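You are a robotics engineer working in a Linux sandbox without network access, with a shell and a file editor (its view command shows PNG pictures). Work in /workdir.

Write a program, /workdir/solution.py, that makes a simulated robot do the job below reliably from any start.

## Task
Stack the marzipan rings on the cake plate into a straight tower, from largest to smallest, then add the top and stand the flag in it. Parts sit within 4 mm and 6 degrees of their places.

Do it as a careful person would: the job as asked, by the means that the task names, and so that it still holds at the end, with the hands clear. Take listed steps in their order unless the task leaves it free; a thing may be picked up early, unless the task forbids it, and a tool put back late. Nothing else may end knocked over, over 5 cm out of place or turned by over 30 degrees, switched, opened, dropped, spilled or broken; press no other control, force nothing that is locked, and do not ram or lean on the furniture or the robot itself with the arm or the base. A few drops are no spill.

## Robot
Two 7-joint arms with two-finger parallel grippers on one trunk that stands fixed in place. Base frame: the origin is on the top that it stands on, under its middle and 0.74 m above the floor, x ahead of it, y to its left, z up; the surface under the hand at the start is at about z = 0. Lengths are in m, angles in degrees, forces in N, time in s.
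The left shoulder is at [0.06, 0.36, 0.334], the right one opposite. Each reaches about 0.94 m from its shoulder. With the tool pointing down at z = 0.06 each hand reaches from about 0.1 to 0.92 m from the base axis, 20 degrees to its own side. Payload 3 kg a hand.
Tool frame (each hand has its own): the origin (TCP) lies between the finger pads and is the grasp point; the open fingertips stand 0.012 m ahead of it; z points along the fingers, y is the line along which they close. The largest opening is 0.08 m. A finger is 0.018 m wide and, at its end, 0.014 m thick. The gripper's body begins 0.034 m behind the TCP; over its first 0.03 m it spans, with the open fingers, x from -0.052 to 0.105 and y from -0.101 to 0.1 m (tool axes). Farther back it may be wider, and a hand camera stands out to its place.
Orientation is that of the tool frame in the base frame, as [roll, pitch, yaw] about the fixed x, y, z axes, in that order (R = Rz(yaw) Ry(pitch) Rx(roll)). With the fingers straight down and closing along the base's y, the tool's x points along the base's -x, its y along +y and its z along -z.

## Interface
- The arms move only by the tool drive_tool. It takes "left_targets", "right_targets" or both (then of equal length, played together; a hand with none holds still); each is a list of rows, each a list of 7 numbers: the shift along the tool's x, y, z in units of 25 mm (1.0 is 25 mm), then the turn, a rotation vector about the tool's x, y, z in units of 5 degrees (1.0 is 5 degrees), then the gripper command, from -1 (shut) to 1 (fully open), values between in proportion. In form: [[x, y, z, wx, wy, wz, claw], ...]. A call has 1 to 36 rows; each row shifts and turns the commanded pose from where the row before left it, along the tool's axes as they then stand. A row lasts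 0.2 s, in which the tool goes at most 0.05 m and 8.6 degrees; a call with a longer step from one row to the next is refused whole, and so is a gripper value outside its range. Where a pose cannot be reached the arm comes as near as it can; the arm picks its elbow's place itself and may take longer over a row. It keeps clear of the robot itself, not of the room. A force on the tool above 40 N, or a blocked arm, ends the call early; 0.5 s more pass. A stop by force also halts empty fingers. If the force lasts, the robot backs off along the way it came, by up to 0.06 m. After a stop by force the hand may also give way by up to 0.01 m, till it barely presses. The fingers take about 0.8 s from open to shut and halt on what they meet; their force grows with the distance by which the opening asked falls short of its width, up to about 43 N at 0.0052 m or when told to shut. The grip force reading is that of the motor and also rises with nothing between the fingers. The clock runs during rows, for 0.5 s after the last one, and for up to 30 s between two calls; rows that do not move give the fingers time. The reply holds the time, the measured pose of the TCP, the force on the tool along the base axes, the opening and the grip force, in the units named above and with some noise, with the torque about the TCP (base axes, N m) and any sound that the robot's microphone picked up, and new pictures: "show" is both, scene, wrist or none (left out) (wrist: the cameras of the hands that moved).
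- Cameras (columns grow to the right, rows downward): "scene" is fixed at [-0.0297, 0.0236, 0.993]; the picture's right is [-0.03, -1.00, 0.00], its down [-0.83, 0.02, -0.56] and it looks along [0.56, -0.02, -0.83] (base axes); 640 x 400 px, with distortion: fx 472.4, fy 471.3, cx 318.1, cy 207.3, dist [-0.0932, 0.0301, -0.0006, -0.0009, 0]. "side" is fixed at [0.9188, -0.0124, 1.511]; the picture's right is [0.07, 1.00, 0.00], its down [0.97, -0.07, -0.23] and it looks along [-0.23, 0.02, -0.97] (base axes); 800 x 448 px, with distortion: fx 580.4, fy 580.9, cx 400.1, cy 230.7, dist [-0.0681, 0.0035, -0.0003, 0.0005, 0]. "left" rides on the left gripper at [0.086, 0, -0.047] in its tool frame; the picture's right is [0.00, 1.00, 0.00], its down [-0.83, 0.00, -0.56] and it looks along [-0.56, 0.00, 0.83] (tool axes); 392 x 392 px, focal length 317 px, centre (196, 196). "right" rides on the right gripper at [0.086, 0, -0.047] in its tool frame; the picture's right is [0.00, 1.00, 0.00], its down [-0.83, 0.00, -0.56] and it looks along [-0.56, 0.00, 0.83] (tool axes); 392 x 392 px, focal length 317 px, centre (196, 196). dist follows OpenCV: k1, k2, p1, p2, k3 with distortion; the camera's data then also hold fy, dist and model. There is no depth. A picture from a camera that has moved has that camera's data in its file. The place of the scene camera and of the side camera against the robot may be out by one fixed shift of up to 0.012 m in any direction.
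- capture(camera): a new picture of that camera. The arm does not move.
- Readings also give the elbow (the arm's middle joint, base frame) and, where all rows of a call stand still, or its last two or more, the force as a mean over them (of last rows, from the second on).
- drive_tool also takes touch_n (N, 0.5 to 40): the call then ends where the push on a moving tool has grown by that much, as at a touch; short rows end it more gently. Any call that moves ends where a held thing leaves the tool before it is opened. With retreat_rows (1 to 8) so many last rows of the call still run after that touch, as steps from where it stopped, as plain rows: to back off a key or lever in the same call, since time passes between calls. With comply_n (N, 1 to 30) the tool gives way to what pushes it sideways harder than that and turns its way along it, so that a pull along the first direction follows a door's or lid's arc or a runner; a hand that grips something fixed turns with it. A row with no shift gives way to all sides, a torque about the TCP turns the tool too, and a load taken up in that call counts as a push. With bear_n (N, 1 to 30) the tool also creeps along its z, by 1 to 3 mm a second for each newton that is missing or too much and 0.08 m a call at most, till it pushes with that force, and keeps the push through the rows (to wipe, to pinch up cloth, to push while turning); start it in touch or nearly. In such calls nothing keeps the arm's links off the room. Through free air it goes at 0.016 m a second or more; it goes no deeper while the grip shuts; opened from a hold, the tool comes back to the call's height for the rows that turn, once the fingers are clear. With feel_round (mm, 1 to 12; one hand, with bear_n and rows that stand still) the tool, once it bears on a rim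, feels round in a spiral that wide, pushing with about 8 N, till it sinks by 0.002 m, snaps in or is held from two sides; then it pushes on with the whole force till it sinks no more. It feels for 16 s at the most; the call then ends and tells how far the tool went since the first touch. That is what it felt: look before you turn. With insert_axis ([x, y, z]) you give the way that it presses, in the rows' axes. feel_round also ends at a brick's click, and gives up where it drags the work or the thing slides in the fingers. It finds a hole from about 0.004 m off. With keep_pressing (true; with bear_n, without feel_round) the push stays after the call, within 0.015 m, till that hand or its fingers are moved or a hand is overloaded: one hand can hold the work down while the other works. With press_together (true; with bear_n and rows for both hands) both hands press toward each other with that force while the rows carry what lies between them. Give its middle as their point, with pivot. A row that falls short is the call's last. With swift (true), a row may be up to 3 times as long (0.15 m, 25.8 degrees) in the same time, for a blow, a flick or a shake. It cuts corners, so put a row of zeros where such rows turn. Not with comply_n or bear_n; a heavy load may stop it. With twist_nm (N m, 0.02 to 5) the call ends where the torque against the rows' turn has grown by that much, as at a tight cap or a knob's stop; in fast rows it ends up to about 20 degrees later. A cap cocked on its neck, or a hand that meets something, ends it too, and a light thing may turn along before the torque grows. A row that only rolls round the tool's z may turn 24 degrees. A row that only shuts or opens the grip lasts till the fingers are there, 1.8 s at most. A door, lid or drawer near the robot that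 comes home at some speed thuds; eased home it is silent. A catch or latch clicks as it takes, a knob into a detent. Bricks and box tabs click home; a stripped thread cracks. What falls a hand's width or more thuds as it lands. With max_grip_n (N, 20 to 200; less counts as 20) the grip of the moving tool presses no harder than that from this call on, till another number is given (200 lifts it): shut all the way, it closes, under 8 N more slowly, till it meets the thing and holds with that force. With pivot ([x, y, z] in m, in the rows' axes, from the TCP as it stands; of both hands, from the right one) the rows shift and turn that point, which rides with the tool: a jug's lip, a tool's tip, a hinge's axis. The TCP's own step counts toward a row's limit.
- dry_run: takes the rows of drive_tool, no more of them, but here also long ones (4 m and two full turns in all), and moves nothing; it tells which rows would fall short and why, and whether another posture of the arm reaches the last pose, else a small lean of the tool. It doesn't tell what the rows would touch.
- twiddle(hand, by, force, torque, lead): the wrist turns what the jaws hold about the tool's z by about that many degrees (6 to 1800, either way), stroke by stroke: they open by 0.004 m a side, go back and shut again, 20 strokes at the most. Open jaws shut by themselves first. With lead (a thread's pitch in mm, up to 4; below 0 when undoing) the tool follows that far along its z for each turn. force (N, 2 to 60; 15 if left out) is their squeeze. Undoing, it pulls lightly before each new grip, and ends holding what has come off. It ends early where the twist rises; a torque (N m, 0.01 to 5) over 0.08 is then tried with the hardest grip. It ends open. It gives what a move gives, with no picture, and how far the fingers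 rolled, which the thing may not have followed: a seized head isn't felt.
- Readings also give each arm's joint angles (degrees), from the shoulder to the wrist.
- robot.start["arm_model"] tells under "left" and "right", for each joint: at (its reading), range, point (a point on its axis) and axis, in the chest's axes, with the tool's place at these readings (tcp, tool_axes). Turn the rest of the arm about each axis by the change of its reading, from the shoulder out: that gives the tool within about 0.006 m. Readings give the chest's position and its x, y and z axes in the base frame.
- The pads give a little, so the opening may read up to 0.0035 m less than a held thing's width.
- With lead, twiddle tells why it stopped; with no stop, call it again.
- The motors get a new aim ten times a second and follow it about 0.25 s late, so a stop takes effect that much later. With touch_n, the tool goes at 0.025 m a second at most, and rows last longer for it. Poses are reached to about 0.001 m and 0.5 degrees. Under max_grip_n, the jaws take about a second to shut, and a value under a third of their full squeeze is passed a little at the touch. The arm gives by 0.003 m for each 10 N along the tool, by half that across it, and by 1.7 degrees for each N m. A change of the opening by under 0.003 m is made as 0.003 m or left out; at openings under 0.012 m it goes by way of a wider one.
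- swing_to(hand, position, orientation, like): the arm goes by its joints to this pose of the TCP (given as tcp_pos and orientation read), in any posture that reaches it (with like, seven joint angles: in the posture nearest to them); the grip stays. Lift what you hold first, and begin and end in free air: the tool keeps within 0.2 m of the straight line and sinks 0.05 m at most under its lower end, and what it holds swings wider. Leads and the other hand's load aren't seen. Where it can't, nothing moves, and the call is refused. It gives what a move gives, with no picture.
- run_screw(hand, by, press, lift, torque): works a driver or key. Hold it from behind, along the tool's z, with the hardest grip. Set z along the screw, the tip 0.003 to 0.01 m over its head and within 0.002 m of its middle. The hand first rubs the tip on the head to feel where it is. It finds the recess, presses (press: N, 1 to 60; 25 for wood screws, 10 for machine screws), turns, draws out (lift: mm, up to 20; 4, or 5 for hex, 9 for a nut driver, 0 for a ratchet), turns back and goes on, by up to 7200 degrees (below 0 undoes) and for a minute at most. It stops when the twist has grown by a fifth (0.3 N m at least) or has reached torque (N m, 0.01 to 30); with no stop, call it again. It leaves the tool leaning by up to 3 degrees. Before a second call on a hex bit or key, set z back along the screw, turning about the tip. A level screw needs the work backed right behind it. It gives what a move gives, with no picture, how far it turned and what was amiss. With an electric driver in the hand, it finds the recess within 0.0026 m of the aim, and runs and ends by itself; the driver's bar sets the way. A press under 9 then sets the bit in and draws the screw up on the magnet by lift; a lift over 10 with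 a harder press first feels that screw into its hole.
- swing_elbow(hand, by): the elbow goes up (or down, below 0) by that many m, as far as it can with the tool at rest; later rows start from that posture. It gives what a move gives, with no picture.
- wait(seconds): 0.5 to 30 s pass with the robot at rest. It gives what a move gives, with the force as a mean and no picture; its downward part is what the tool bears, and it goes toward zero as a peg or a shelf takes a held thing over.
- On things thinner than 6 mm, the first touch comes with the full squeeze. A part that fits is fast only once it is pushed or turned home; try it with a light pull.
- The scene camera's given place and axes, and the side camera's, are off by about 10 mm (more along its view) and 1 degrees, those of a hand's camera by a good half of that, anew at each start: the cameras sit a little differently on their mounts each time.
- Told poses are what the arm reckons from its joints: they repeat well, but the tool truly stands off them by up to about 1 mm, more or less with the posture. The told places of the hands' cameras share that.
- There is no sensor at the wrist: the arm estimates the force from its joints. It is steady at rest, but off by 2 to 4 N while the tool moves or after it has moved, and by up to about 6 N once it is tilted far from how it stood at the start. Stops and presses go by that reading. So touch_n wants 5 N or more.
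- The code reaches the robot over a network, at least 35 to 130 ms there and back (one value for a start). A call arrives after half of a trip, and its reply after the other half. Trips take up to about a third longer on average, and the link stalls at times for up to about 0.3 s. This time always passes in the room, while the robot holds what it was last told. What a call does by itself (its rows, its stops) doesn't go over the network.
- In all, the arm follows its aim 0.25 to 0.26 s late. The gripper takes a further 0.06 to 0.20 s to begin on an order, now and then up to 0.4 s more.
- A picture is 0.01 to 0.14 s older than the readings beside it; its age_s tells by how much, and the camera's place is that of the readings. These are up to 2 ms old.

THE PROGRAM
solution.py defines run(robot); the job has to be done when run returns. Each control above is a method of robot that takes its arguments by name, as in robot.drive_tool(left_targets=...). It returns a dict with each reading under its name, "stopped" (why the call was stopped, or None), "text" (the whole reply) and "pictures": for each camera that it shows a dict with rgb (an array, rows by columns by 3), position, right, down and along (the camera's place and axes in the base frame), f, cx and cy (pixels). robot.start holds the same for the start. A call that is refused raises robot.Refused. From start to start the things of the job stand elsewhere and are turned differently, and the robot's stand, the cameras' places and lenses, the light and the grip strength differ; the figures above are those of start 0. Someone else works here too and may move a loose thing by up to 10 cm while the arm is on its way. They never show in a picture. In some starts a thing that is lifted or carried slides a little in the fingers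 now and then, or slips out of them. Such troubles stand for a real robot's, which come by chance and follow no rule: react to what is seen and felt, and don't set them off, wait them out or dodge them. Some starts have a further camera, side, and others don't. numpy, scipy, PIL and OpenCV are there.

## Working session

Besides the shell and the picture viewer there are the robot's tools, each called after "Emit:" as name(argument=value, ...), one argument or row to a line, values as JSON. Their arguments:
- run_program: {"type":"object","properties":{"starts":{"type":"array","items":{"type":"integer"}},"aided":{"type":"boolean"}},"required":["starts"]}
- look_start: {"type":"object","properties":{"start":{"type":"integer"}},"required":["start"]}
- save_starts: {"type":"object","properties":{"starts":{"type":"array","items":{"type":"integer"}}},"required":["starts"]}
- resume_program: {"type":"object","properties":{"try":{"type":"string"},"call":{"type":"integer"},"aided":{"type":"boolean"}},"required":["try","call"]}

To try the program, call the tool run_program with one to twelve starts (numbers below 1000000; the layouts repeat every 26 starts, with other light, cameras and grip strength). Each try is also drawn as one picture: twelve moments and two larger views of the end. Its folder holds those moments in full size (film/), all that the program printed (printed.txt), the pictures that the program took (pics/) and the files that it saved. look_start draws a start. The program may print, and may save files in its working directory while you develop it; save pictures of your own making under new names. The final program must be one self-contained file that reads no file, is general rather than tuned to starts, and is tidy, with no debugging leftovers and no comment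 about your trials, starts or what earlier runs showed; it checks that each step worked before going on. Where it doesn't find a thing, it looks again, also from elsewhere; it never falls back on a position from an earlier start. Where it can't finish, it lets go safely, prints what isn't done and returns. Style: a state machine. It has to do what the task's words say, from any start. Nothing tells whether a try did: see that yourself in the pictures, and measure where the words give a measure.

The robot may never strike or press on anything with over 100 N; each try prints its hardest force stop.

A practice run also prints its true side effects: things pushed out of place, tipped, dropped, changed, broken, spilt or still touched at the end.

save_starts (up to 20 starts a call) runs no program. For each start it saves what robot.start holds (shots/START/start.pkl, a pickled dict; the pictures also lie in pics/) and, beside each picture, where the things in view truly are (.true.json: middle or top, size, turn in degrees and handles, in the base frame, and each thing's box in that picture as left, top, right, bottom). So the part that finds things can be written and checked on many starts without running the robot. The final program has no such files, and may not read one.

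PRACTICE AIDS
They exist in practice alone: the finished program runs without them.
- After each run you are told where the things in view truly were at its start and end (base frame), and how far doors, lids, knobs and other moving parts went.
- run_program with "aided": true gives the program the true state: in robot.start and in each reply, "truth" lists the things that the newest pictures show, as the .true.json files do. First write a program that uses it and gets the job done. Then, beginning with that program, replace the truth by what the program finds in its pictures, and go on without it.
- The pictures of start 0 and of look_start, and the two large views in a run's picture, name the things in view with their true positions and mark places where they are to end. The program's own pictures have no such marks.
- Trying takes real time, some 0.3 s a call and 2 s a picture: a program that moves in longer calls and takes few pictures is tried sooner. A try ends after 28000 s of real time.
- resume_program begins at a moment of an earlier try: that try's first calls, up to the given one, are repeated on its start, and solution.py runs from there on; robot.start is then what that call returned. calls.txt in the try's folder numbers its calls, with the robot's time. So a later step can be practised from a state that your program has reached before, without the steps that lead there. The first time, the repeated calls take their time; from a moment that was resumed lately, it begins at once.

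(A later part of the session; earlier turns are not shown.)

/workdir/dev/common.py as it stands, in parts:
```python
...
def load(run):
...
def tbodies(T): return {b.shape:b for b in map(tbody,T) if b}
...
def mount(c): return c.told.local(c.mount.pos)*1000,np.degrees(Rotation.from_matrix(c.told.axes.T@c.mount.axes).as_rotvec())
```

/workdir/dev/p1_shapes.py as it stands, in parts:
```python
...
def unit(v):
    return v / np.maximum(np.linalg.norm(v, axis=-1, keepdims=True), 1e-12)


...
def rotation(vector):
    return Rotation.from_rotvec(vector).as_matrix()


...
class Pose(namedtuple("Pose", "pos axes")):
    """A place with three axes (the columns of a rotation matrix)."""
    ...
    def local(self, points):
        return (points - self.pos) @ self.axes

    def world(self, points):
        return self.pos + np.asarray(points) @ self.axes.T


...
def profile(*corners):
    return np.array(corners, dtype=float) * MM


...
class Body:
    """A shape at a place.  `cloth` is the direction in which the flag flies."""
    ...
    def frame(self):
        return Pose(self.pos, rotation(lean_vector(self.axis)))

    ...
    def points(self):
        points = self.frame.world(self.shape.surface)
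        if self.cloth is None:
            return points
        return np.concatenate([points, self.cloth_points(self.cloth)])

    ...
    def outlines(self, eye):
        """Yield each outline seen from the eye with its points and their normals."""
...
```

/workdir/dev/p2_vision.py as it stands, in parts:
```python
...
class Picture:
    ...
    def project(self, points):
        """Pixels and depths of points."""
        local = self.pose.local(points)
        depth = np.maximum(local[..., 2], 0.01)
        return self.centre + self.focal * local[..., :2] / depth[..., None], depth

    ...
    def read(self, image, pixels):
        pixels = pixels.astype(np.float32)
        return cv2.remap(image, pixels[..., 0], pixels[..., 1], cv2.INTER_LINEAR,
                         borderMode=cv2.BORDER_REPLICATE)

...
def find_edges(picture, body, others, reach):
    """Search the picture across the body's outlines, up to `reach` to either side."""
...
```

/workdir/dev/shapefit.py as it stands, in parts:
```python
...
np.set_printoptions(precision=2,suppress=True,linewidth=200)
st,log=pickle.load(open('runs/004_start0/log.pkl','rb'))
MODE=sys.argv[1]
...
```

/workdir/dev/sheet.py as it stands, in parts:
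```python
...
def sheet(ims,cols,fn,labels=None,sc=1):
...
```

```bash
cd /workdir; cat runs/005_start9/printed.txt | cut -c1-230 | tail -n 70; ls runs/005_start9 runs/005_start9/film
```

```text
above8 right t 276.8 err [-0.7 -0.3 -0.2] [0.1 0.  0.1] F [0.3, 2.7, 3.1] gap 0.0794 0.0 None q [-108.8, -54.9, 126.0, 106.2, 57.6, 51.6, -11.6]
at right t 278.0 err [0.2 0.  0.1] [ 0.1 -0.  -0. ] F [1.1, 3.5, 1.9] gap 0.0794 0.0 None q [-111.2, -58.8, 129.3, 104.2, 60.7, 49.3, -12.9]
shut right t 280.0 err [ 0.1  0.2 -0. ] [ 0.1 -0.  -0. ] F [1.3, 3.5, 2.0] gap 0.058 17.7 None q [-111.2, -58.9, 129.3, 104.2, 60.8, 49.3, -12.9]
lift8 right t 281.4 err [ 0.4 -0.5  0. ] [ 0.1 -0.  -0. ] F [0.4, 2.0, -0.5] gap 0.058 18.3 None q [-108.7, -55.3, 125.6, 105.9, 57.9, 52.0, -11.8]
 right t 283.2 err [-0.6 -0.9 -0.5] [-0.2  0.2  0. ] F [-0.1, 2.0, 0.1] gap 0.058 18.1 None q [-99.1, -41.5, 109.9, 105.7, 43.6, 65.5, -5.0]
over8 right t 285.3 err [ 0.1 -0.1 -0.4] [-0.  -0.2 -0.1] F [2.5, 1.8, 0.9] gap 0.058 17.7 None q [-59.2, -25.9, 95.7, 123.7, 31.1, 57.5, -20.8]
held off [0. 0. 0.] 0
near8 right t 286.9 err [ 0.1 -0.6 -0.1] [-0.  -0.3 -0.1] F [-0.2, 2.3, 2.0] gap 0.058 18.1 None q [-71.1, -30.8, 110.6, 126.4, 39.6, 48.9, -25.9]
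touch right t 288.6 err [0.5 0.6 7.3] [ 0.1 -0.  -0. ] F [0.0, 2.3, 1.8] gap 0.058 18.0 stopped in row 5 (right hand): the force on the tool changed by as much as was asked; the commanded pose now lies on the row's line, as far al
touch z 0.1719
open right t 290.2 err [-0.5  0.2  0. ] [ 0.1 -0.  -0. ] F [0.2, 1.7, 1.4] gap 0.072 0.0 None q [-72.2, -31.8, 112.1, 126.2, 40.5, 48.5, -26.2]
 right t 291.6 err [ 0.  -0.5  0.2] [ 0.2 -0.  -0. ] F [-1.0, 1.1, -0.1] gap 0.072 0.0 None q [-65.4, -28.0, 103.4, 125.2, 34.5, 53.3, -22.7]
check8 right t 292.8 err [0.4 0.8 0.3] [-0.3  0.1  0. ] F [0.7, 2.5, 0.5] gap 0.072 0.1 None q [-43.3, -25.0, 79.7, 127.8, 28.9, 60.5, -19.9]
checkb8 right t 295.9 err [-0.5 -0.9  0.4] [ 0.1  0.1 -0. ] F [-1.4, 0.7, 0.4] gap 0.072 0.1 None q [-47.2, 4.5, 85.9, 124.3, -5.6, 55.5, -78.1]
placed [ 0.467 -0.002  0.167] 0 [ 0.471 -0.007  0.02 ]
 right t 300.1 err [-1.1  0.4 -0.8] [-0.   0.1  0.2] F [1.3, 0.8, 1.6] gap 0.072 0.2 None q [-135.4, 43.0, 130.7, 141.2, -32.6, 73.2, 15.0]
 left t 303.4 err [0.4 1.6 0.5] [-0.2  0.1 -0.2] F [-2.2, 0.1, -2.3] gap 0.08 0.0 None q [-40.3, 38.1, 62.9, 103.4, -38.2, 63.2, 36.6]
look9 left t 305.6 err [ 0.  -1.8 -1. ] [0.2 0.  0.3] F [-0.5, 0.3, -0.3] gap 0.08 0.0 None q [-40.9, 40.0, 59.3, 114.0, -44.1, 52.2, 41.7]
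above9 left t 307.0 err [0.1 0.2 0.2] [-0.1 -0.1 -0.1] F [-0.7, 1.1, -1.5] gap 0.08 0.0 None q [-31.2, 52.2, 48.8, 104.0, -51.9, 49.1, 43.7]
at left t 308.4 err [-0.4 -0.3  0.2] [-0.  0. -0.] F [-1.5, 0.4, -1.3] gap 0.08 0.0 None q [-28.4, 55.8, 45.0, 102.3, -54.1, 46.2, 44.6]
shut left t 310.9 err [ 0.1  0.6 -0. ] [-0.  0. -0.] F [-1.7, 0.4, -1.9] gap 0.0506 20.6 None q [-28.5, 55.8, 44.9, 102.3, -54.0, 46.2, 44.4]
lift9 left t 312.3 err [ 0.1 -0.4 -0.2] [-0.  0. -0.] F [-1.0, -0.9, -1.4] gap 0.0506 20.5 None q [-31.0, 52.1, 48.7, 104.0, -51.6, 49.1, 43.4]
 left t 314.1 err [0.  0.4 0.4] [-0.  0. -0.] F [-0.5, 0.2, -1.4] gap 0.0506 20.5 None q [-40.8, 36.2, 63.9, 102.7, -36.0, 64.4, 35.3]
over9 left t 316.5 err [0.3 0.3 0.5] [ 0.1  0.2 -0. ] F [-0.9, -0.6, -2.3] gap 0.0506 19.9 None q [-38.9, 29.8, 87.3, 121.1, -33.9, 62.2, 25.6]
held off [0.    0.001 0.   ] 0
near9 left t 318.2 err [ 0.3 -0.4 -0.4] [-0.  -0.3 -0.1] F [-2.3, 1.0, -0.5] gap 0.0506 20.6 None q [-28.7, 33.3, 73.6, 124.7, -41.5, 52.7, 30.1]
touch left t 319.9 err [ 0.7 -0.3  8. ] [-0.  -0.3 -0.1] F [-1.2, 0.2, -1.5] gap 0.0506 20.2 stopped in row 5 (left hand): the force on the tool changed by as much as was asked; the commanded pose now lies on the row's line, as fa
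touch z 0.1889
open left t 321.5 err [-0.8  0.5  0.4] [ 0.1  0.2 -0.1] F [-0.7, 0.8, -1.7] gap 0.0646 0.0 None q [-27.6, 33.8, 72.3, 124.6, -41.8, 52.5, 30.2]
 left t 322.7 err [ 0.  -0.8  0.1] [0.1 0.1 0.5] F [-1.9, -1.1, -1.4] gap 0.0646 0.0 None q [-33.3, 30.3, 79.9, 123.1, -36.2, 57.0, 26.4]
check9 left t 324.1 err [-0.9 -0.3 -0.4] [-0.4 -0.2 -0.1] F [-1.2, 2.1, -2.0] gap 0.0646 0.0 None q [-52.8, 28.8, 101.6, 125.9, -32.2, 64.2, 25.7]
checkb9 left t 327.1 err [ 0.8  0.  -0.4] [ 0.1 -0.2 -0.2] F [-1.0, 0.7, -3.8] gap 0.0646 0.0 None q [-43.8, 47.0, 97.0, 118.4, -48.3, 75.7, -47.9]
placed [ 0.467 -0.004  0.184] 0 [ 0.471 -0.007  0.02 ]
 left t 331.2 err [-0.2  0.6  1.2] [-0.   0.2  0. ] F [0.6, -0.5, -1.5] gap 0.0646 0.1 None q [-121.9, 55.9, 123.3, 139.2, -44.2, 82.9, 24.6]
 right t 334.8 err [-0.1  0.4 -0.5] [ 0.1  0.2 -0. ] F [0.1, 1.3, 1.0] gap 0.08 0.1 None q [-116.0, -40.1, 132.7, 86.0, 30.6, 67.5, -68.4]
look10 right t 336.2 err [ 0.2  0.3 -0.2] [ 0.1 -0.3  0. ] F [-1.0, -0.1, 2.0] gap 0.08 0.0 None q [-116.7, -43.5, 134.6, 95.9, 36.5, 56.0, -75.4]
above10 right t 337.7 err [-0.3 -1.3 -0.6] [-0.1  0.1  0. ] F [-0.2, 3.8, 4.5] gap 0.08 0.1 None q [-120.8, -55.2, 141.3, 88.2, 40.9, 51.6, -73.7]
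at right t 338.9 err [-0.2  0.9  0.8] [-0.1  0.  -0. ] F [1.4, 2.3, 2.5] gap 0.08 0.1 None q [-122.1, -59.5, 143.1, 86.1, 43.0, 49.4, -74.3]
shut right t 340.9 err [ 0.1 -0.1 -0.7] [-0.1  0.  -0. ] F [1.3, 3.1, 1.9] gap 0.0372 19.0 None q [-122.2, -59.6, 143.1, 86.1, 43.2, 49.3, -74.5]
lift10 right t 342.3 err [ 0.  -0.3  1.1] [-0.1  0.  -0. ] F [1.9, 2.0, -0.1] gap 0.0372 19.2 None q [-121.0, -54.9, 141.6, 88.1, 40.5, 51.7, -73.5]
 right t 344.4 err [-1.2 -0.4 -0.6] [ 0.1 -0.1  0. ] F [-0.9, 1.4, 0.9] gap 0.0372 18.9 None q [-115.7, -38.8, 131.9, 85.1, 29.9, 69.4, -68.0]
over10 right t 346.4 err [ 0.5  0.8 -0.5] [ 0.2  0.2 -0. ] F [1.9, 1.8, 0.9] gap 0.0372 18.5 None q [-66.0, -4.9, 106.3, 122.4, 5.4, 56.6, -2.6]
held off [0.001 0.    0.   ] 1
near10 right t 348.0 err [-0.4 -0.7 -0.3] [ 0.1 -0.2  0. ] F [0.6, 1.0, 1.4] gap 0.0372 18.7 None q [-75.0, -17.6, 115.1, 127.2, 21.8, 47.0, -14.1]
touch right t 349.6 err [0.1 0.5 7. ] [ 0.  -0.2 -0. ] F [1.3, 2.3, 1.7] gap 0.0372 19.0 stopped in row 5 (right hand): the force on the tool changed by as much as was asked; the commanded pose now lies on the row's line, as far a
touch z 0.2049
open right t 351.3 err [0. 0. 0.] [ 0.  -0.2 -0. ] F [1.2, 2.1, 1.3] gap 0.0512 0.0 None q [-76.3, -19.0, 116.6, 127.2, 23.7, 46.4, -15.3]
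 right t 352.7 err [ 0.4 -0.4  0.2] [-0.2  0.4  0. ] F [0.2, 1.9, 0.6] gap 0.0512 0.0 None q [-69.2, -12.9, 108.6, 124.8, 15.7, 52.5, -10.0]
check10 right t 354.1 err [-0.5  0.5 -0.4] [ 0.1 -0.2  0. ] F [3.0, 3.0, 0.6] gap 0.0512 0.0 None q [-68.5, 17.2, 114.0, 125.6, -17.8, 62.6, 14.9]
checkb10 right t 357.1 err [-0.1  0.1 -0.3] [-0.3 -0.1 -0.1] F [-0.5, 0.2, 2.3] gap 0.0512 0.0 None q [-50.1, 30.6, 97.6, 118.7, -32.4, 69.5, -58.7]
placed [ 0.466 -0.003  0.205] 0 [ 0.471 -0.007  0.02 ]
 right t 361.1 err [-1.6 -0.6  0.4] [ 0.2 -0.2  0.4] F [-1.9, 1.4, 0.8] gap 0.0512 0.1 None q [-130.5, 47.7, 127.7, 140.8, -37.3, 76.1, 19.0]
 right t 364.4 err [-0.5  1.6  1.2] [-0.1 -0.1 -0.3] F [-1.5, 0.8, 2.4] gap 0.0362 0.0 None q [-25.0, 40.6, 69.0, 93.8, -39.1, 73.6, -39.0]
flook right t 365.8 err [ 0.1 -0.1 -0.7] [-0.1 -0.1 -0.2] F [0.3, 1.2, 1.1] gap 0.0362 0.0 None q [-14.7, 48.7, 61.4, 91.7, -45.3, 67.8, -33.4]
flook right t 367.8 err [0.3 0.6 0. ] [ 0.1 -0.2  0.3] F [0.8, 1.0, 2.1] gap 0.0362 0.1 None q [-11.9, 41.1, 56.8, 98.1, -38.5, 62.3, 12.6]
fabove right t 369.8 err [-0.2 -0.6  0.4] [-0.1  0.2  0. ] F [0.1, 1.6, -0.8] gap 0.0362 0.2 None q [-4.9, 56.2, 55.8, 84.8, -49.1, 65.8, -30.1]
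fat right t 371.7 err [ 0.1 -0.2  0. ] [ 0.1 -0.2  0.1] F [-0.8, 2.2, 3.3] gap 0.0362 0.0 None q [-3.7, 59.0, 53.0, 85.1, -50.8, 61.8, -29.3]
fshut right t 373.7 err [ 0.1 -0.2 -0.1] [ 0.  -0.2  0.1] F [-0.9, 2.4, 3.4] gap 0.012 21.2 None q [-3.7, 59.0, 53.0, 85.1, -50.8, 61.8, -29.3]
flift right t 376.3 err [0.  0.4 0.6] [-0.2  0.2  0.1] F [-0.1, 2.4, -0.4] gap 0.012 20.7 None q [-4.8, 56.4, 55.9, 84.6, -49.2, 65.9, -29.9]
fup right t 378.1 err [-1.3  0.4  0.1] [-0.1  0.  -0.4] F [-0.8, 1.2, 0.9] gap 0.012 21.4 None q [-4.9, 46.0, 64.1, 72.8, -40.5, 84.6, -35.6]
fover right t 380.1 err [ 0.3  0.4 -1.1] [0.5 0.  0.2] F [0.9, 1.9, 0.5] gap 0.012 21.3 None q [-47.1, 26.7, 97.0, 118.1, -29.2, 67.8, -27.4]
[0.466 0.017 0.289] [ 0.466 -0.003  0.205] 2
fnear right t 381.3 err [-0.3  0.2  0.2] [-0.1 -0.2  0.2] F [1.4, 1.7, 1.5] gap 0.012 20.9 None q [-45.9, 27.0, 95.0, 119.4, -29.4, 66.0, -27.2]
fin right t 384.2 err [-0.1  0.  10.4] [-0.3  0.1 -0.2] F [0.0, 2.2, 2.4] gap 0.012 21.3 stopped in row 11 (right hand): the force on the tool changed by as much as was asked; the commanded pose now lies on the row's line, as far 
in z 0.2983 0.21689999999999998 [0.465 0.017 0.249] [ 0.466 -0.005  0.205]
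fopen right t 385.9 err [-0.1  0.1  0.1] [ 0.2  0.3 -0.2] F [-0.2, 2.1, 2.3] gap 0.032 0.1 None q [-42.9, 26.7, 91.1, 121.1, -30.7, 63.1, -26.8]
fclear right t 387.1 err [-0.1 -0.8 -0.2] [ 0.1 -0.1  0.1] F [-0.1, 1.9, -0.7] gap 0.032 0.0 None q [-48.1, 26.5, 98.3, 117.2, -28.3, 69.2, -28.1]
[0.465 0.018 0.248] 4 [ 0.466 -0.005  0.205]
fcheck right t 389.7 err [0.1 0.2 0.2] [-0.12  0.   -0.1 ] F [0.3, 3.9, 0.1] gap 0.032 0.0 None q [-83.1, 35.6, 136.4, 133.0, -30.7, 67.6, 37.4]
 right t 392.7 err [-1.  -0.2  0.3] [-0.1  0.2  0.2] F [0.6, 4.4, 1.1] gap 0.032 0.1 None q [-119.5, 59.2, 122.4, 139.0, -46.6, 85.2, 27.0]
runs/005_start9:
calls.txt
film
film.png
log.pkl
pics
printed.txt
solution.py

runs/005_start9/film:
00_0s.png
01_25s.png
02_44s.png
03_69s.png
04_94s.png
05_115s.png
06_146s.png
07_174s.png
08_221s.png
09_274s.png
10_323s.png
11_393s.png
```

```bash
cd /workdir; cat > /tmp/a.py <<'E'
exec(open('/workdir/dev/common.py').read())
st,cams,P=load('005_start9')
print([(i,p.tag,p.hand) for i,p in enumerate(P)])
for o in P[0].truth: print(o)
ims=[cv2.resize(p.rgb[...,::-1].astype('u1'),None,fx=1,fy=1) for p in P]
idx=[i for i,p in enumerate(P) if p.tag in('look10','above10','lift10','over10','near10','check10','checkb10','flook','fabove','fat','fover','fnear','fin','fclear','fcheck')]
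sheet([ims[i] for i in idx],4,'v/a.png',[P[i].tag for i in idx],1)
E
python3 /tmp/a.py; cat dev/sheet.py
```

```text
[(0, 'view', 'left'), (1, 'view', 'left'), (2, 'view', 'left'), (3, 'view', 'left'), (4, 'view', 'left'), (5, 'view', 'right'), (6, 'view', 'right'), (7, 'view', 'right'), (8, 'view', 'right'), (9, 'view', 'right'), (10, 'look0', 'right'), (11, 'above0', 'right'), (12, 'lift0', 'right'), (13, 'over0', 'right'), (14, 'near0', 'right'), (15, 'check0', 'right'), (16, 'checkb0', 'right'), (17, 'look1', 'left'), (18, 'above1', 'left'), (19, 'lift1', 'left'), (20, 'over1', 'left'), (21, 'near1', 'left'), (22, 'check1', 'left'), (23, 'checkb1', 'left'), (24, 'look2', 'right'), (25, 'above2', 'right'), (26, 'lift2', 'right'), (27, 'over2', 'right'), (28, 'near2', 'right'), (29, 'check2', 'right'), (30, 'checkb2', 'right'), (31, 'look3', 'left'), (32, 'above3', 'left'), (33, 'lift3', 'left'), (34, 'over3', 'left'), (35, 'near3', 'left'), (36, 'check3', 'left'), (37, 'checkb3', 'left'), (38, 'look4', 'right'), (39, 'above4', 'right'), (40, 'lift4', 'right'), (41, 'over4', 'right'), (42, 'near4', 'right'), (43, 'check4', 'right'), (44, 'checkb4', 'right'), (45, 'look5', 'left'), (46, 'above5', 'left'), (47, 'lift5', 'left'), (48, 'over5', 'left'), (49, 'near5', 'left'), (50, 'check5', 'left'), (51, 'checkb5', 'left'), (52, 'look6', 'right'), (53, 'above6', 'right'), (54, 'lift6', 'right'), (55, 'over6', 'right'), (56, 'near6', 'right'), (57, 'check6', 'right'), (58, 'checkb6', 'right'), (59, 'look7', 'left'), (60, 'above7', 'left'), (61, 'lift7', 'left'), (62, 'over7', 'left'), (63, 'near7', 'left'), (64, 'check7', 'left'), (65, 'checkb7', 'left'), (66, 'look8', 'right'), (67, 'above8', 'right'), (68, 'lift8', 'right'), (69, 'over8', 'right'), (70, 'near8', 'right'),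 (71, 'check8', 'right'), (72, 'checkb8', 'right'), (73, 'look9', 'left'), (74, 'above9', 'left'), (75, 'lift9', 'left'), (76, 'over9', 'left'), (77, 'near9', 'left'), (78, 'check9', 'left'), (79, 'checkb9', 'left'), (80, 'look10', 'right'), (81, 'above10', 'right'), (82, 'lift10', 'right'), (83, 'over10', 'right'), (84, 'near10', 'right'), (85, 'check10', 'right'), (86, 'checkb10', 'right'), (87, 'flook', 'right'), (88, 'flook', 'right'), (89, 'fabove', 'right'), (90, 'fat', 'right'), (91, 'fshut', 'right'), (92, 'flift', 'right'), (93, 'fup', 'right'), (94, 'fover', 'right'), (95, 'fnear', 'right'), (96, 'fin', 'right'), (97, 'fopen', 'right'), (98, 'fclear', 'right'), (99, 'fcheck', 'right')]
{'name': 'blue-rimmed cake plate', 'centre': [0.467, -0.003, 0.02], 'size': [0.184, 0.184, 0.018], 'yaw': 90.0, 'tilt': 0, 'foot_top_z': [0.011, 0.029]}
{'name': 'marzipan ring', 'centre': [0.363, -0.366, 0.02], 'size': [0.145, 0.145, 0.017], 'yaw': -32.0, 'tilt': 0, 'foot_top_z': [0.011, 0.028]}
{'name': 'marzipan ring', 'centre': [0.421, 0.182, 0.02], 'size': [0.135, 0.135, 0.017], 'yaw': 90.0, 'tilt': 0, 'foot_top_z': [0.011, 0.028]}
{'name': 'marzipan ring', 'centre': [0.631, -0.408, 0.02], 'size': [0.125, 0.125, 0.017], 'yaw': 59.0, 'tilt': 0, 'foot_top_z': [0.011, 0.028]}
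{'name': 'marzipan ring', 'centre': [0.373, 0.382, 0.02], 'size': [0.115, 0.115, 0.017], 'yaw': 44.0, 'tilt': 0, 'foot_top_z': [0.011, 0.028]}
{'name': 'marzipan ring', 'centre': [0.407, -0.173, 0.02], 'size': [0.105, 0.105, 0.017], 'yaw': -176.0, 'tilt': 0, 'foot_top_z': [0.011, 0.028]}
{'name': 'marzipan ring', 'centre': [0.621, 0.405, 0.02], 'size': [0.095, 0.095, 0.017], 'yaw': -53.0, 'tilt': 0, 'foot_top_z': [0.011, 0.028]}
{'name': 'marzipan ring', 'centre': [0.569, -0.207, 0.02], 'size': [0.085, 0.085, 0.017], 'yaw': 90.0, 'tilt': 0, 'foot_top_z': [0.011, 0.028]}
{'name': 'marzipan ring', 'centre': [0.579, 0.25, 0.02], 'size': [0.075, 0.075, 0.017], 'yaw': -142.0, 'tilt': 0, 'foot_top_z': [0.011, 0.028]}
{'name': 'marzipan ring', 'centre': [0.638, -0.127, 0.02], 'size': [0.065, 0.065, 0.017], 'yaw': 90.0, 'tilt': 0, 'foot_top_z': [0.011, 0.028]}
{'name': 'marzipan ring', 'centre': [0.678, 0.217, 0.02], 'size': [0.055, 0.055, 0.017], 'yaw': -1.0, 'tilt': 0, 'foot_top_z': [0.011, 0.028]}
{'name': 'marzipan top', 'centre': [0.675, -0.031, 0.024], 'size': [0.042, 0.042, 0.026], 'yaw': -122.0, 'tilt': 0, 'foot_top_z': [0.011, 0.037]}
{'name': 'cake flag', 'centre': [0.637, 0.07, 0.064], 'size': [0.053, 0.013, 0.106], 'yaw': 90.0, 'tilt': 1, 'foot_top_z': [0.01, 0.117]}
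import sys,glob,cv2,numpy as np,os
def sheet(ims,cols,fn,labels=None,sc=1):
    out=[]
    for i,im in enumerate(ims):
        im=cv2.resize(im,None,fx=sc,fy=sc,interpolation=cv2.INTER_AREA if sc<1 else cv2.INTER_CUBIC)
        if labels: cv2.putText(im,str(labels[i]),(4,16),0,0.5,(0,255,255),1)
        out.append(im)
    H=max(i.shape[0] for i in out);W=max(i.shape[1] for i in out)
    out=[cv2.copyMakeBorder(i,0,H-i.shape[0],0,W-i.shape[1],0) for i in out]
    while len(out)%cols: out.append(out[0]*0)
    cv2.imwrite(fn,np.vstack([np.hstack(out[r:r+cols]) for r in range(0,len(out),cols)]))
if __name__=='__main__':
    fn,cols,sc=sys.argv[1],int(sys.argv[2]),float(sys.argv[3]); fs=sys.argv[4:]
    sheet([cv2.imread(f) for f in fs],cols,fn,[os.path.basename(f)[:-4] for f in fs],sc)
```

View /workdir/v/a.png

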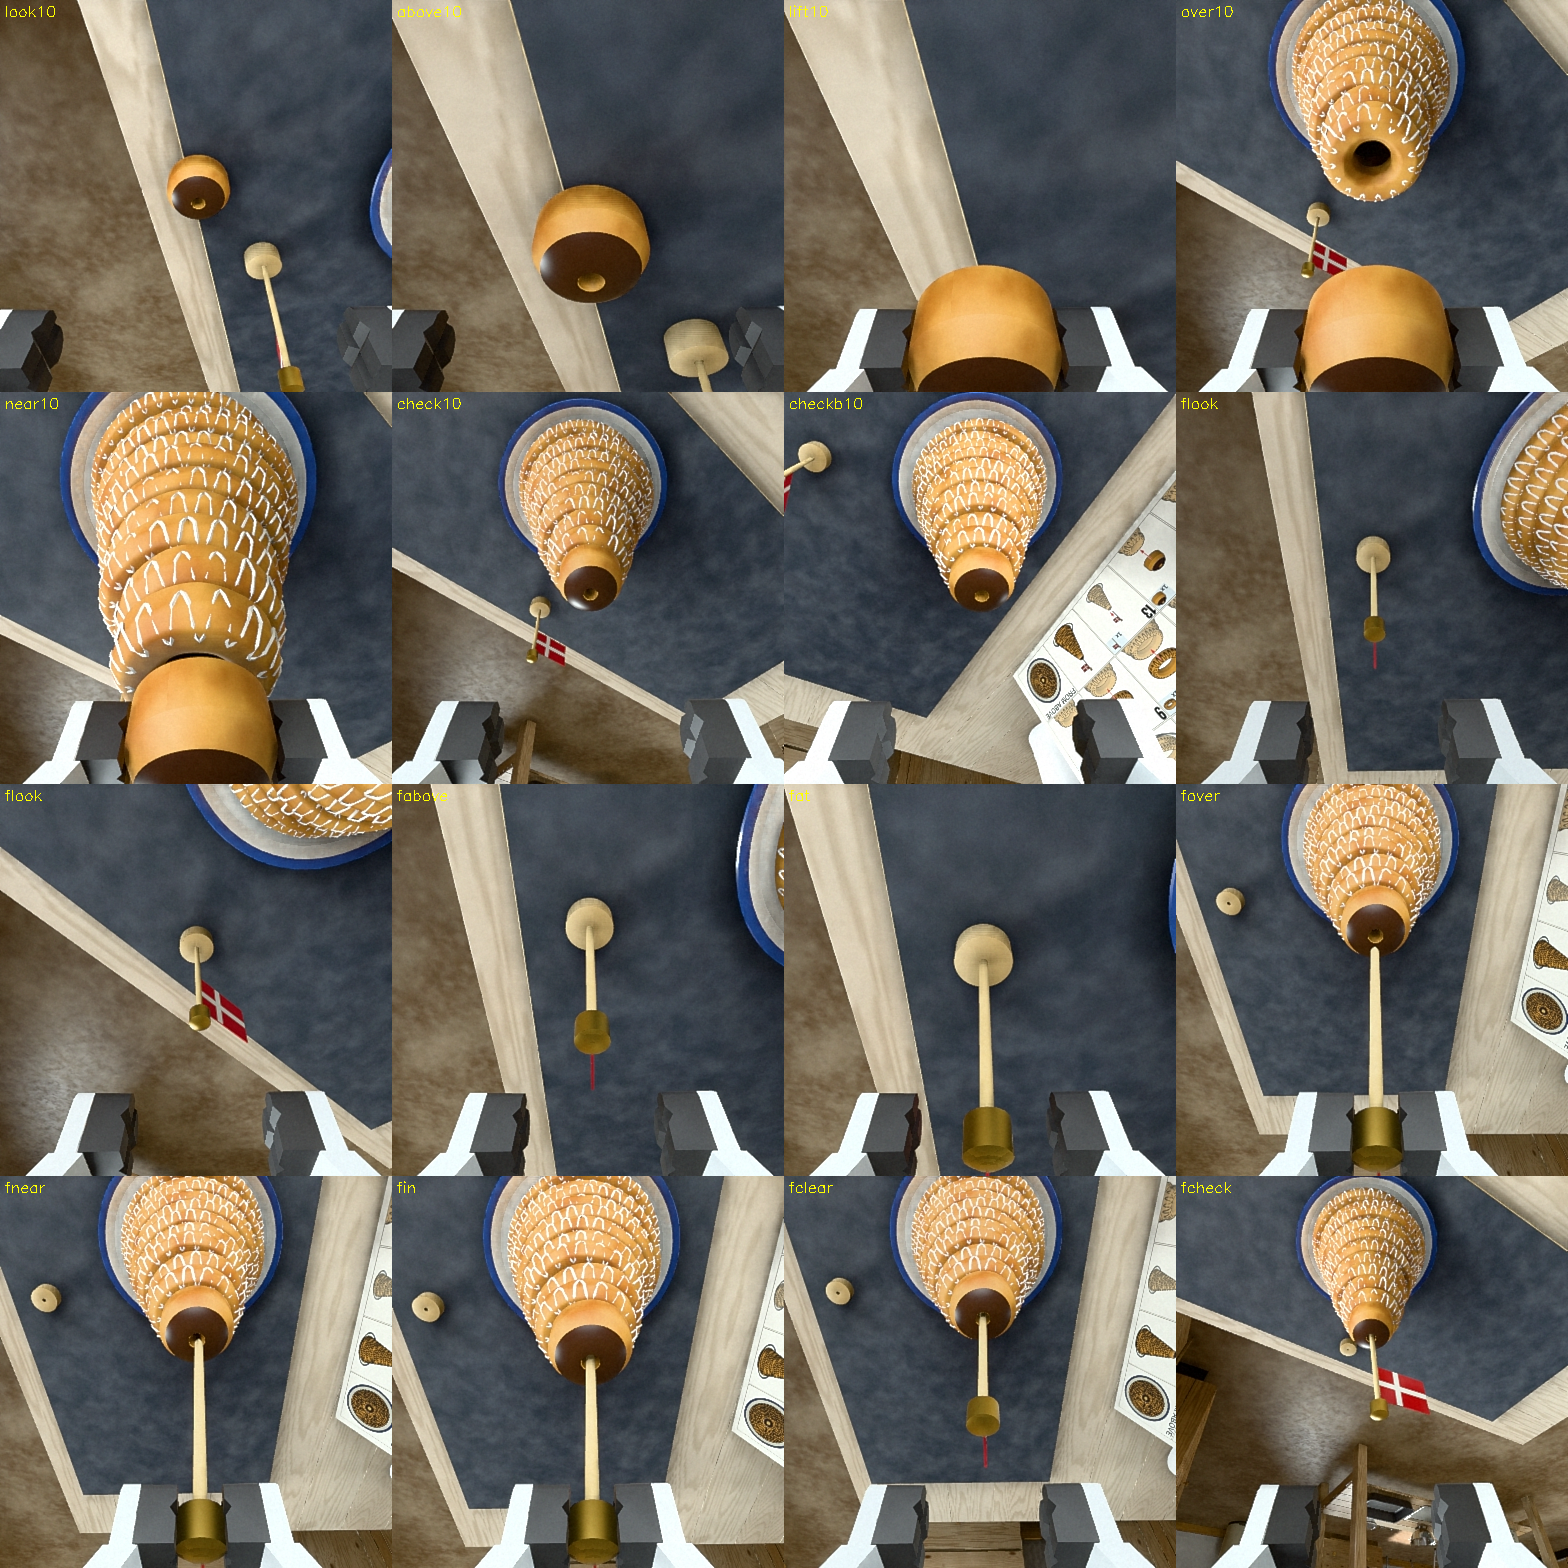

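```bash
cd /workdir; cat > /tmp/a.py <<'E'
exec(open('/workdir/dev/common.py').read())
st,cams,P=load('005_start9')
def crop(i,box,sc): 
    x0,y0,x1,y1=box
    return cv2.resize(P[i].rgb[y0:y1,x0:x1,::-1].astype('u1'),None,fx=sc,fy=sc,interpolation=cv2.INTER_CUBIC)
ims=[crop(81,(120,165,280,325),3),crop(82,(115,232,275,392),3),crop(94,(160,105,240,185),6),crop(90,(160,120,240,200),6),crop(90,(160,312,240,392),6),crop(99,(175,130,275,250),4)]
sheet(ims,3,'v/a.png')
idx=[i for i,p in enumerate(P) if p.tag in('above0','lift0','over0','near0','check0','lift3','over3','near3','lift7','near7','lift8','near8')]
sheet([P[i].rgb[...,::-1].astype('u1') for i in idx],4,'v/b.png',[P[i].tag for i in idx],1)
E
python3 /tmp/a.py
```

```text
(no output)
```

View /workdir/v/a.png

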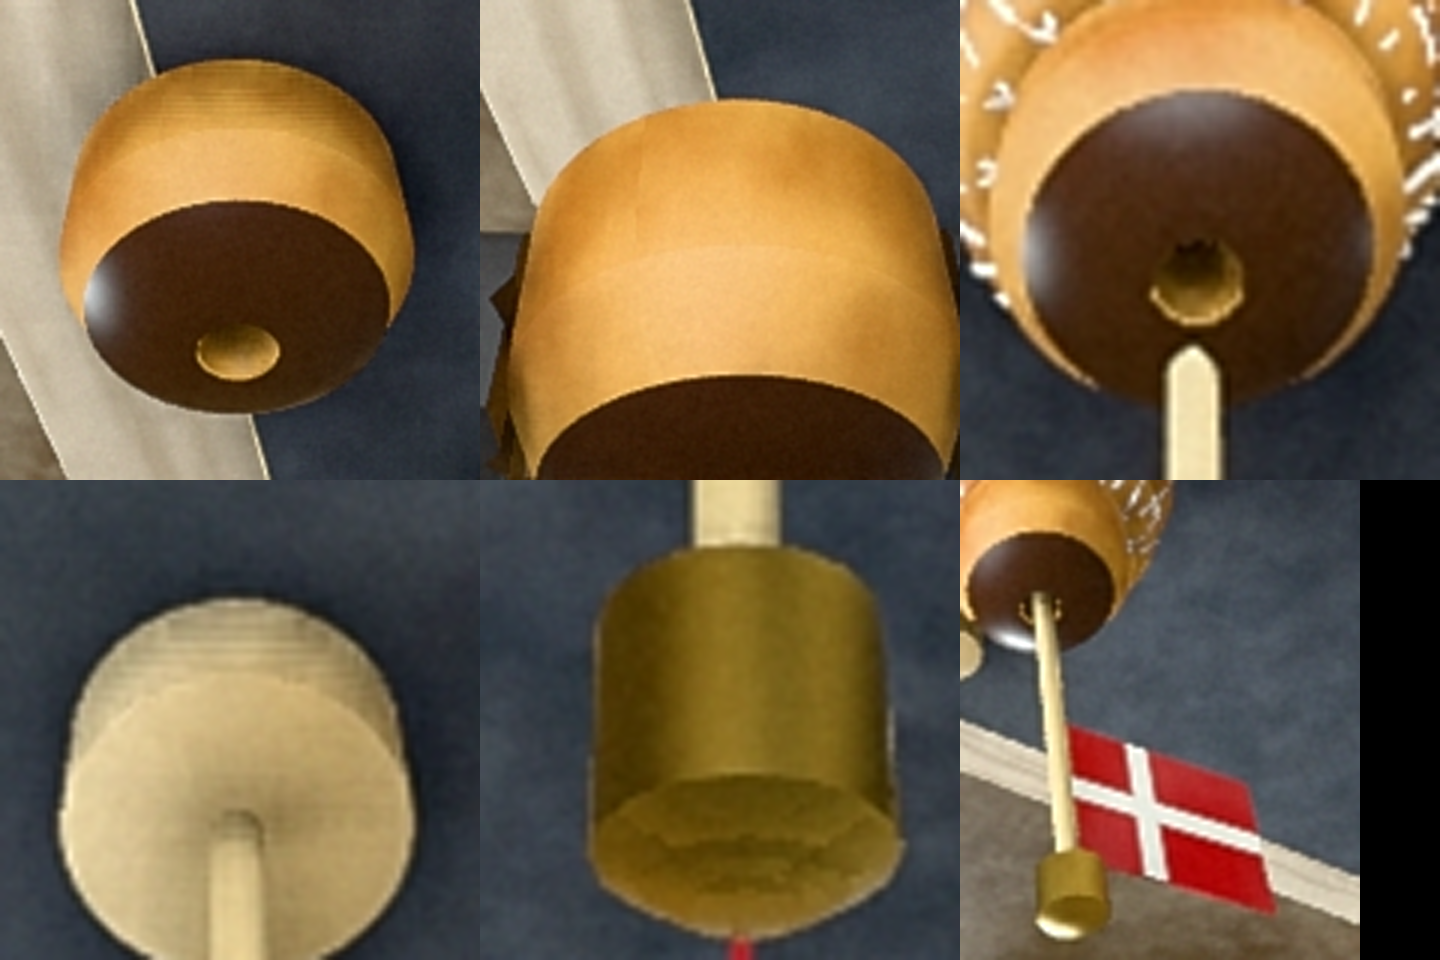

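View /workdir/v/b.png

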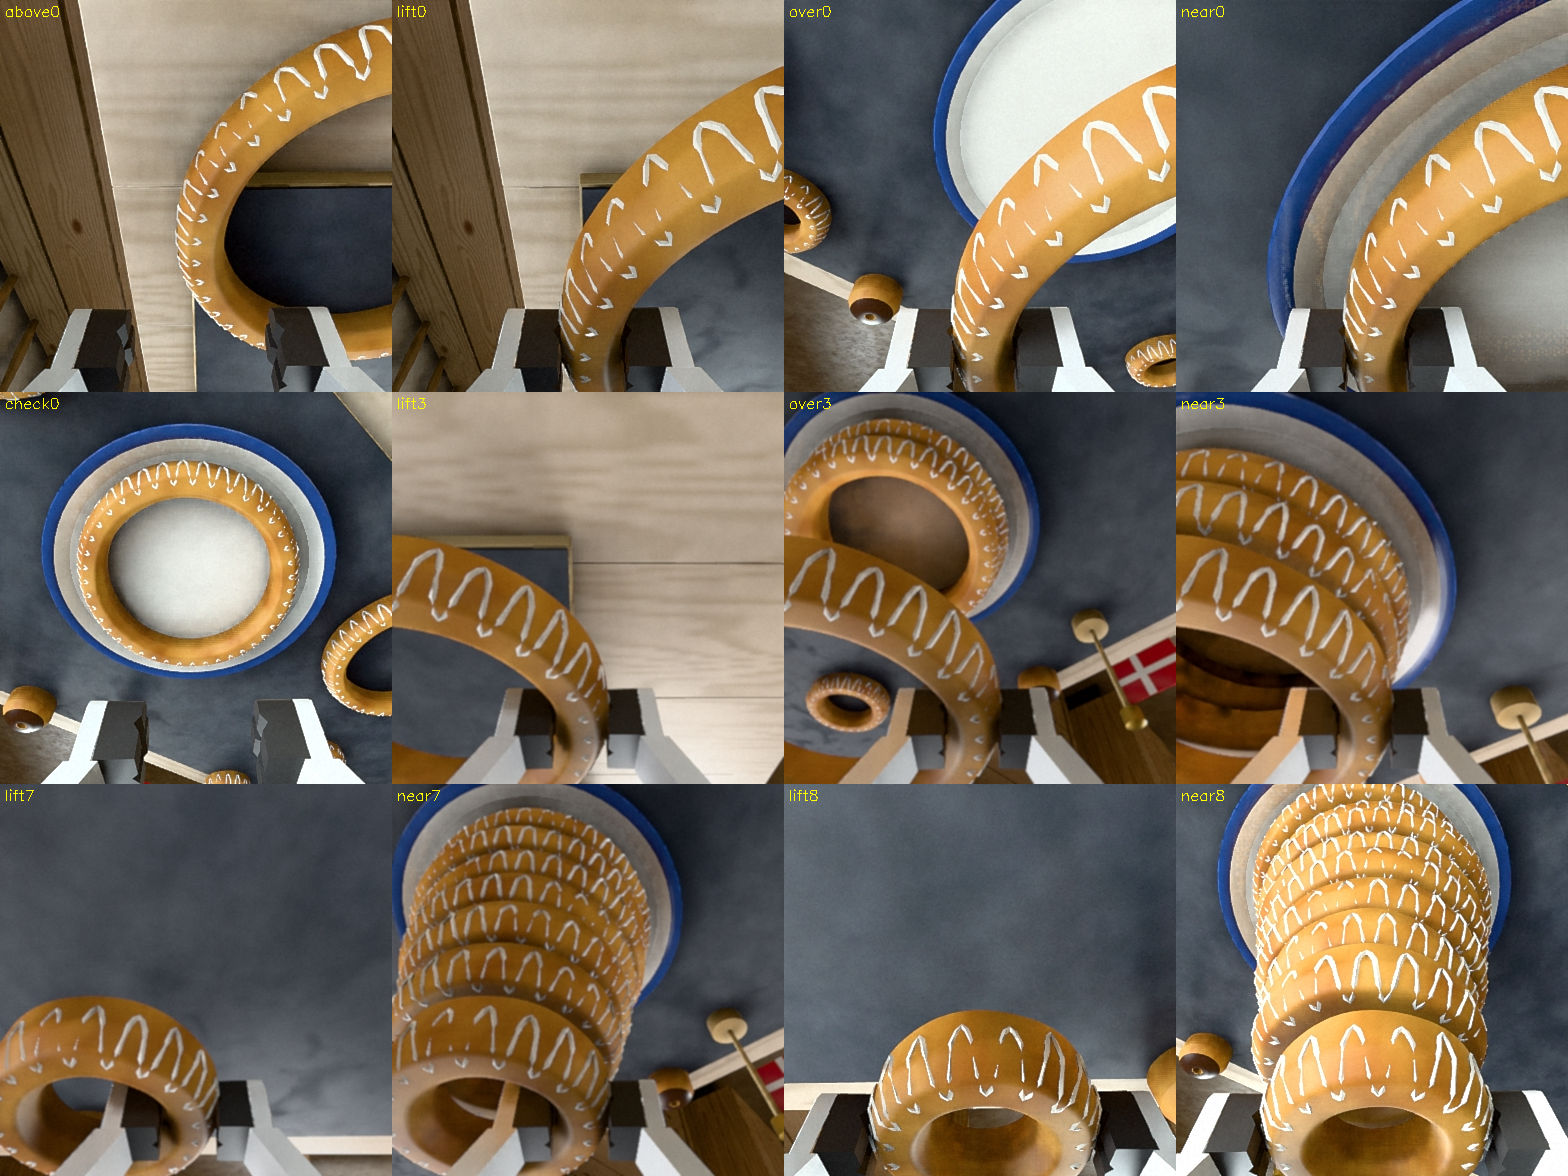

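```bash
cd /workdir; cat > dev/profilefit.py <<'E'
exec(open('/workdir/dev/common.py').read())
from scipy.optimize import least_squares
from scipy.sparse import lil_matrix
# collect sightings
S=[];CAMS=[];BOD=[];PICS=[]
for run in ('004_start0','005_start9'):
    st,cams,P=load(run)
    T=tbodies(st['truth'])
    early=[]
    for p in P:
        if p.tag.startswith(('lift','over','near')): break
        early.append(p)
    print(run,[(p.tag,p.hand) for p in early])
    pl=T[PLATE]; pl.pos[2]=.011
    fl=T[FLAG]; hold=Body(HOLDER,[*fl.pos[:2],.011])
    for h in cams:
        s=[(p,pl) for p in early if p.hand==h]
        fit(s,{pl:Belief((.002,.002,.0005),(.3,)*3)},camera=cams[h],reaches=np.r_[WIDE,WIDE])
        cams[h].doubt=1*MM
        print(h,mount(cams[h]))
    bodies=[b for sh,b in T.items() if sh is not FLAG and b.ttilt==0]+[hold]
    allb=list(T.values())+[hold]
    for b in bodies:
        if b.shape is not PLATE: b.pos[2]=.011
        pics=list(early)
        if run.startswith('005'):
            i=RINGS.index(b.shape) if b.shape in RINGS else 10 if b.shape is TOP else None
            if i is not None: pics+=[p for p in P if p.tag in('look%d'%i,'above%d'%i) and p not in pics]
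            if b.shape is HOLDER: pics+=[p for p in P if p.tag in('flook','fabove','fat')]
        fit([(p,b) for p in pics],{b:Belief((.002,.002,.0005),(.3,)*3)},allb,NARROW)
        for p in pics:
            e=find_edges(p,b,[o for o in allb if o is not b],1.5*MM)
            if e.found.sum()>12:
                if p not in PICS: PICS.append(p)
                if b not in BOD: BOD.append(b)
                if p.camera not in CAMS: CAMS.append(p.camera)
                S.append((p,b,Edges(*[a[e.found] for a in e])))
print(len(S),len(PICS),len(BOD),sum(len(s[2].points) for s in S))
ZS=np.array([0,1.2,3,6,9,12,14.5,16.2,17.])
def oid(b,pts):
    r=np.hypot(pts[:,0],pts[:,1])
    if b.shape in RINGS: return (r<b.shape.radius-9*MM).astype(int)
    return np.zeros(len(pts),int)
rows=[]
for p,b,e in S:
    if b.shape in RINGS: k=oid(b,e.points); mid=b.shape.radius-9*MM
    elif b.shape is PLATE: k=np.full(len(e.points),2); mid=0
    elif b.shape is HOLDER: k=np.full(len(e.points),3); mid=0
    else:
        r=np.hypot(*e.points[:,:2].T); out=unit(e.points*[1,1,0]); mid=0
        dirn=((p.project(b.frame.world(e.points+out*MM))[0]-p.project(b.frame.world(e.points))[0])*e.normals).sum(1)
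        k=np.where(r<6*MM,6,np.where((abs(r-TOP.outlines[1].profile[0,0])<1e-6)&(dirn<0),5,4))
    for kk in set(k):
        m=k==kk
        rows.append((PICS.index(p),BOD.index(b),CAMS.index(p.camera),kk,mid,unit(e.points[m]*[1,1,0]),e.normals[m],e.pixels[m]))
TZ=np.array([0,2,6,12,16,20,22,24,25.3,26.])
names=[];x0=[];sg=[]
def add(n,v,s):
    v=np.atleast_1d(v); names.append((n,slice(len(x0),len(x0)+len(v)))); x0.extend(v); sg.extend(np.broadcast_to(s,v.shape))
add('ro',np.interp(ZS,RING_SECTION[:,1]/MM,RING_SECTION[:,0]/MM),2); add('ri',np.interp(ZS,RING_SECTION[:,1]/MM,RING_SECTION[:,0]/MM),2)
add('rh',17,.7);add('plate',PLATE.outlines[0].profile[0]/MM,3); add('hold',HOLDER_BODY[1]/MM,3)
add('top',np.interp(TZ,TOP_BODY[:,1]/MM,TOP_BODY[:,0]/MM),2); add('cap',TOP.outlines[1].profile[0]/MM,3); add('hole',TOP.outlines[2].profile[0]/MM,2)
add('bias',[0,0,0],1); add('z',11,.3)
add('mount',np.zeros(6*len(CAMS)),np.tile([20,20,20,1,1,1],len(CAMS))); add('body',np.zeros(2*len(BOD)),2); add('pic',np.zeros(3*len(PICS)),.4)
x0=np.array(x0,float);sg=np.array(sg,float);N=dict(names)
def res(x,split=False):
    g=lambda n:x[N[n]]
    zs=ZS*g('rh')/17
    prof=[np.c_[g('ro'),zs],np.c_[-g('ri'),zs],g('plate')[None],np.array([[g('hold')[0],0],g('hold')]),np.c_[g('top'),TZ],g('cap')[None],g('hole')[None]]
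    M=[Pose(c.mount.world(m[:3]*MM),c.mount.axes@rotation(np.radians(m[3:]))) for c,m in zip(CAMS,g('mount').reshape(-1,6))]
    poses=[Pose(p.tool.world(M[CAMS.index(p.camera)].pos)+d*MM,p.tool.axes@M[CAMS.index(p.camera)].axes) for p,d in zip(PICS,g('pic').reshape(-1,3))]
    bp=[np.r_[b.pos[:2]+d*MM,g('z')*MM] for b,d in zip(BOD,g('body').reshape(-1,2))]
    R=[]
    for pi,bi,ci,k,mid,out,nrm,pix in rows:
        c=prof[k]*MM+[mid,0]; le=poses[pi].pos-bp[bi]
        sight=np.arctan2(c[:,0]-(out@le)[:,None],le[2]-c[:,1]); gz=np.argmax((-1 if k==1 else 1)*sight,axis=1)
        l=poses[pi].local(bp[bi]+out*c[gz,:1]+UP*c[gz,1:])
        u=PICS[pi].centre+317*l[:,:2]/l[:,2:]
        bias=g('bias')[0 if k<2 else 1 if k<4 else 2]
        R.append((((u-pix)*nrm).sum(1)+bias)/np.hypot(.5,.3*MM*317/l[:,2]))
    if split: return R
    r=np.concatenate(R); r=np.sign(r)*np.sqrt(np.log1p(r*r))
    d=x-x0
    sm=[np.diff(d[N[n]],2)/1.0 for n in('ro','ri','top')]
    return np.concatenate([r/2,d/sg,*sm])
sol=least_squares(res,x0,max_nfev=12,diff_step=None,x_scale=1,method='trf',jac=lambda x:(lambda r0:np.array([(res(x+.02*e)-r0)/.02 for e in np.eye(len(x))]).T)(res(x)),verbose=1)
x=sol.x
print('ZS',ZS,'TZ',TZ)
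for n,s in names:
    if n not in('body','pic'): print(n,x[s] if n!='mount' else x[s].reshape(-1,6))
print('body',x[N['body']].std(),'pic',x[N['pic']].reshape(-1,3).std(0))
R=res(x,True)
for k in range(7):
    r=np.concatenate([a for a,w in zip(R,rows) if w[3]==k]); print(k,len(r),np.median(r),np.median(abs(r))*1.48,(abs(r)<2.2).mean())
out={}
for i,(c,m) in enumerate(zip(CAMS,x[N['mount']].reshape(-1,6))):
    c.mount=Pose(c.mount.world(m[:3]*MM),c.mount.axes@rotation(np.radians(m[3:]))); print(mount(c)); out[tuple(np.round(c.told.pos,7))]=tuple(c.mount)
pickle.dump(out,open('/workdir/v/mounts.pkl','wb'))
E
time python3 dev/profilefit.py
```

```text
004_start0 [('view', 'right'), ('view', 'right'), ('view', 'right'), ('view', 'right'), ('view', 'right'), ('view', 'right'), ('view', 'right'), ('view', 'right'), ('view', 'right'), ('view', 'right'), ('view', 'right'), ('view', 'right'), ('view', 'right'), ('view', 'right'), ('view', 'right'), ('view', 'right'), ('view', 'right'), ('view', 'right'), ('view', 'right'), ('view', 'right'), ('above', 'right'), ('at', 'right'), ('shut', 'right')]
left (array([0., 0., 0.]), array([0., 0., 0.]))
right (array([ -2.35,   3.11, -12.82]), array([ 0.01,  0.11, -0.47]))
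005_start9 [('view', 'left'), ('view', 'left'), ('view', 'left'), ('view', 'left'), ('view', 'left'), ('view', 'right'), ('view', 'right'), ('view', 'right'), ('view', 'right'), ('view', 'right'), ('look0', 'right'), ('above0', 'right')]
left (array([ 1.97, -0.24, -5.06]), array([-0.02,  0.44, -0.02]))
right (array([-0.16,  2.58,  6.24]), array([ 0.35, -0.17,  0.46]))
235 59 22 23963
The maximum number of function evaluations is exceeded.
Function evaluations 12, initial cost 2.2516e+03, final cost 1.2075e+03, first-order optimality 7.57e+00.
ZS [ 0.   1.2  3.   6.   9.  12.  14.5 16.2 17. ] TZ [ 0.   2.   6.  12.  16.  20.  22.  24.  25.3 26. ]
ro [8.69 8.67 8.67 8.79 8.79 8.57 7.27 6.14 6.  ]
ri [7.63 8.2  8.45 8.61 8.54 8.24 7.14 5.97 5.78]
rh [15.15]
plate [85.61 16.52]
hold [13.99 13.97]
top [20.49 20.48 21.05 21.18 20.35 17.61 15.97 11.33  8.47  4.15]
cap [16.88 21.  ]
hole [ 4.51 26.59]
bias [0.4  0.12 0.28]
z [12.16]
mount [[-0.86  1.33 -0.69  0.11  0.16 -0.01]
 [-0.96  2.56 -1.26  0.32  0.17  0.09]
 [-0.89  1.36  0.27  0.14  0.16  0.09]]
body 0.3145596482757708 pic [0.29 0.31 0.28]
0 11230 0.06758357198982526 0.8850481498017768 0.9325912733748887
1 7222 -0.030397210446563617 0.5107853405576158 0.9915535862641928
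2 2868 -0.008237449062342559 0.33865899276295 0.9752440725244073
3 841 0.010736877408142933 0.37028146470917367 0.995243757431629
4 982 0.019877556225127498 0.48355999717900766 0.9714867617107943
5 583 -0.04743494295463415 0.4121311614174576 0.9879931389365352
6 237 0.10307720401313816 0.7637366600166974 0.9535864978902954
(array([ -3.21,   4.44, -13.5 ]), array([ 0.13,  0.26, -0.47]))
(array([ 1.  ,  2.32, -6.32]), array([0.3 , 0.61, 0.07]))
(array([-1.06,  3.93,  6.52]), array([ 0.48, -0.02,  0.56]))
real	1m15.355s
user	1m18.815s
sys	0m2.162s
```

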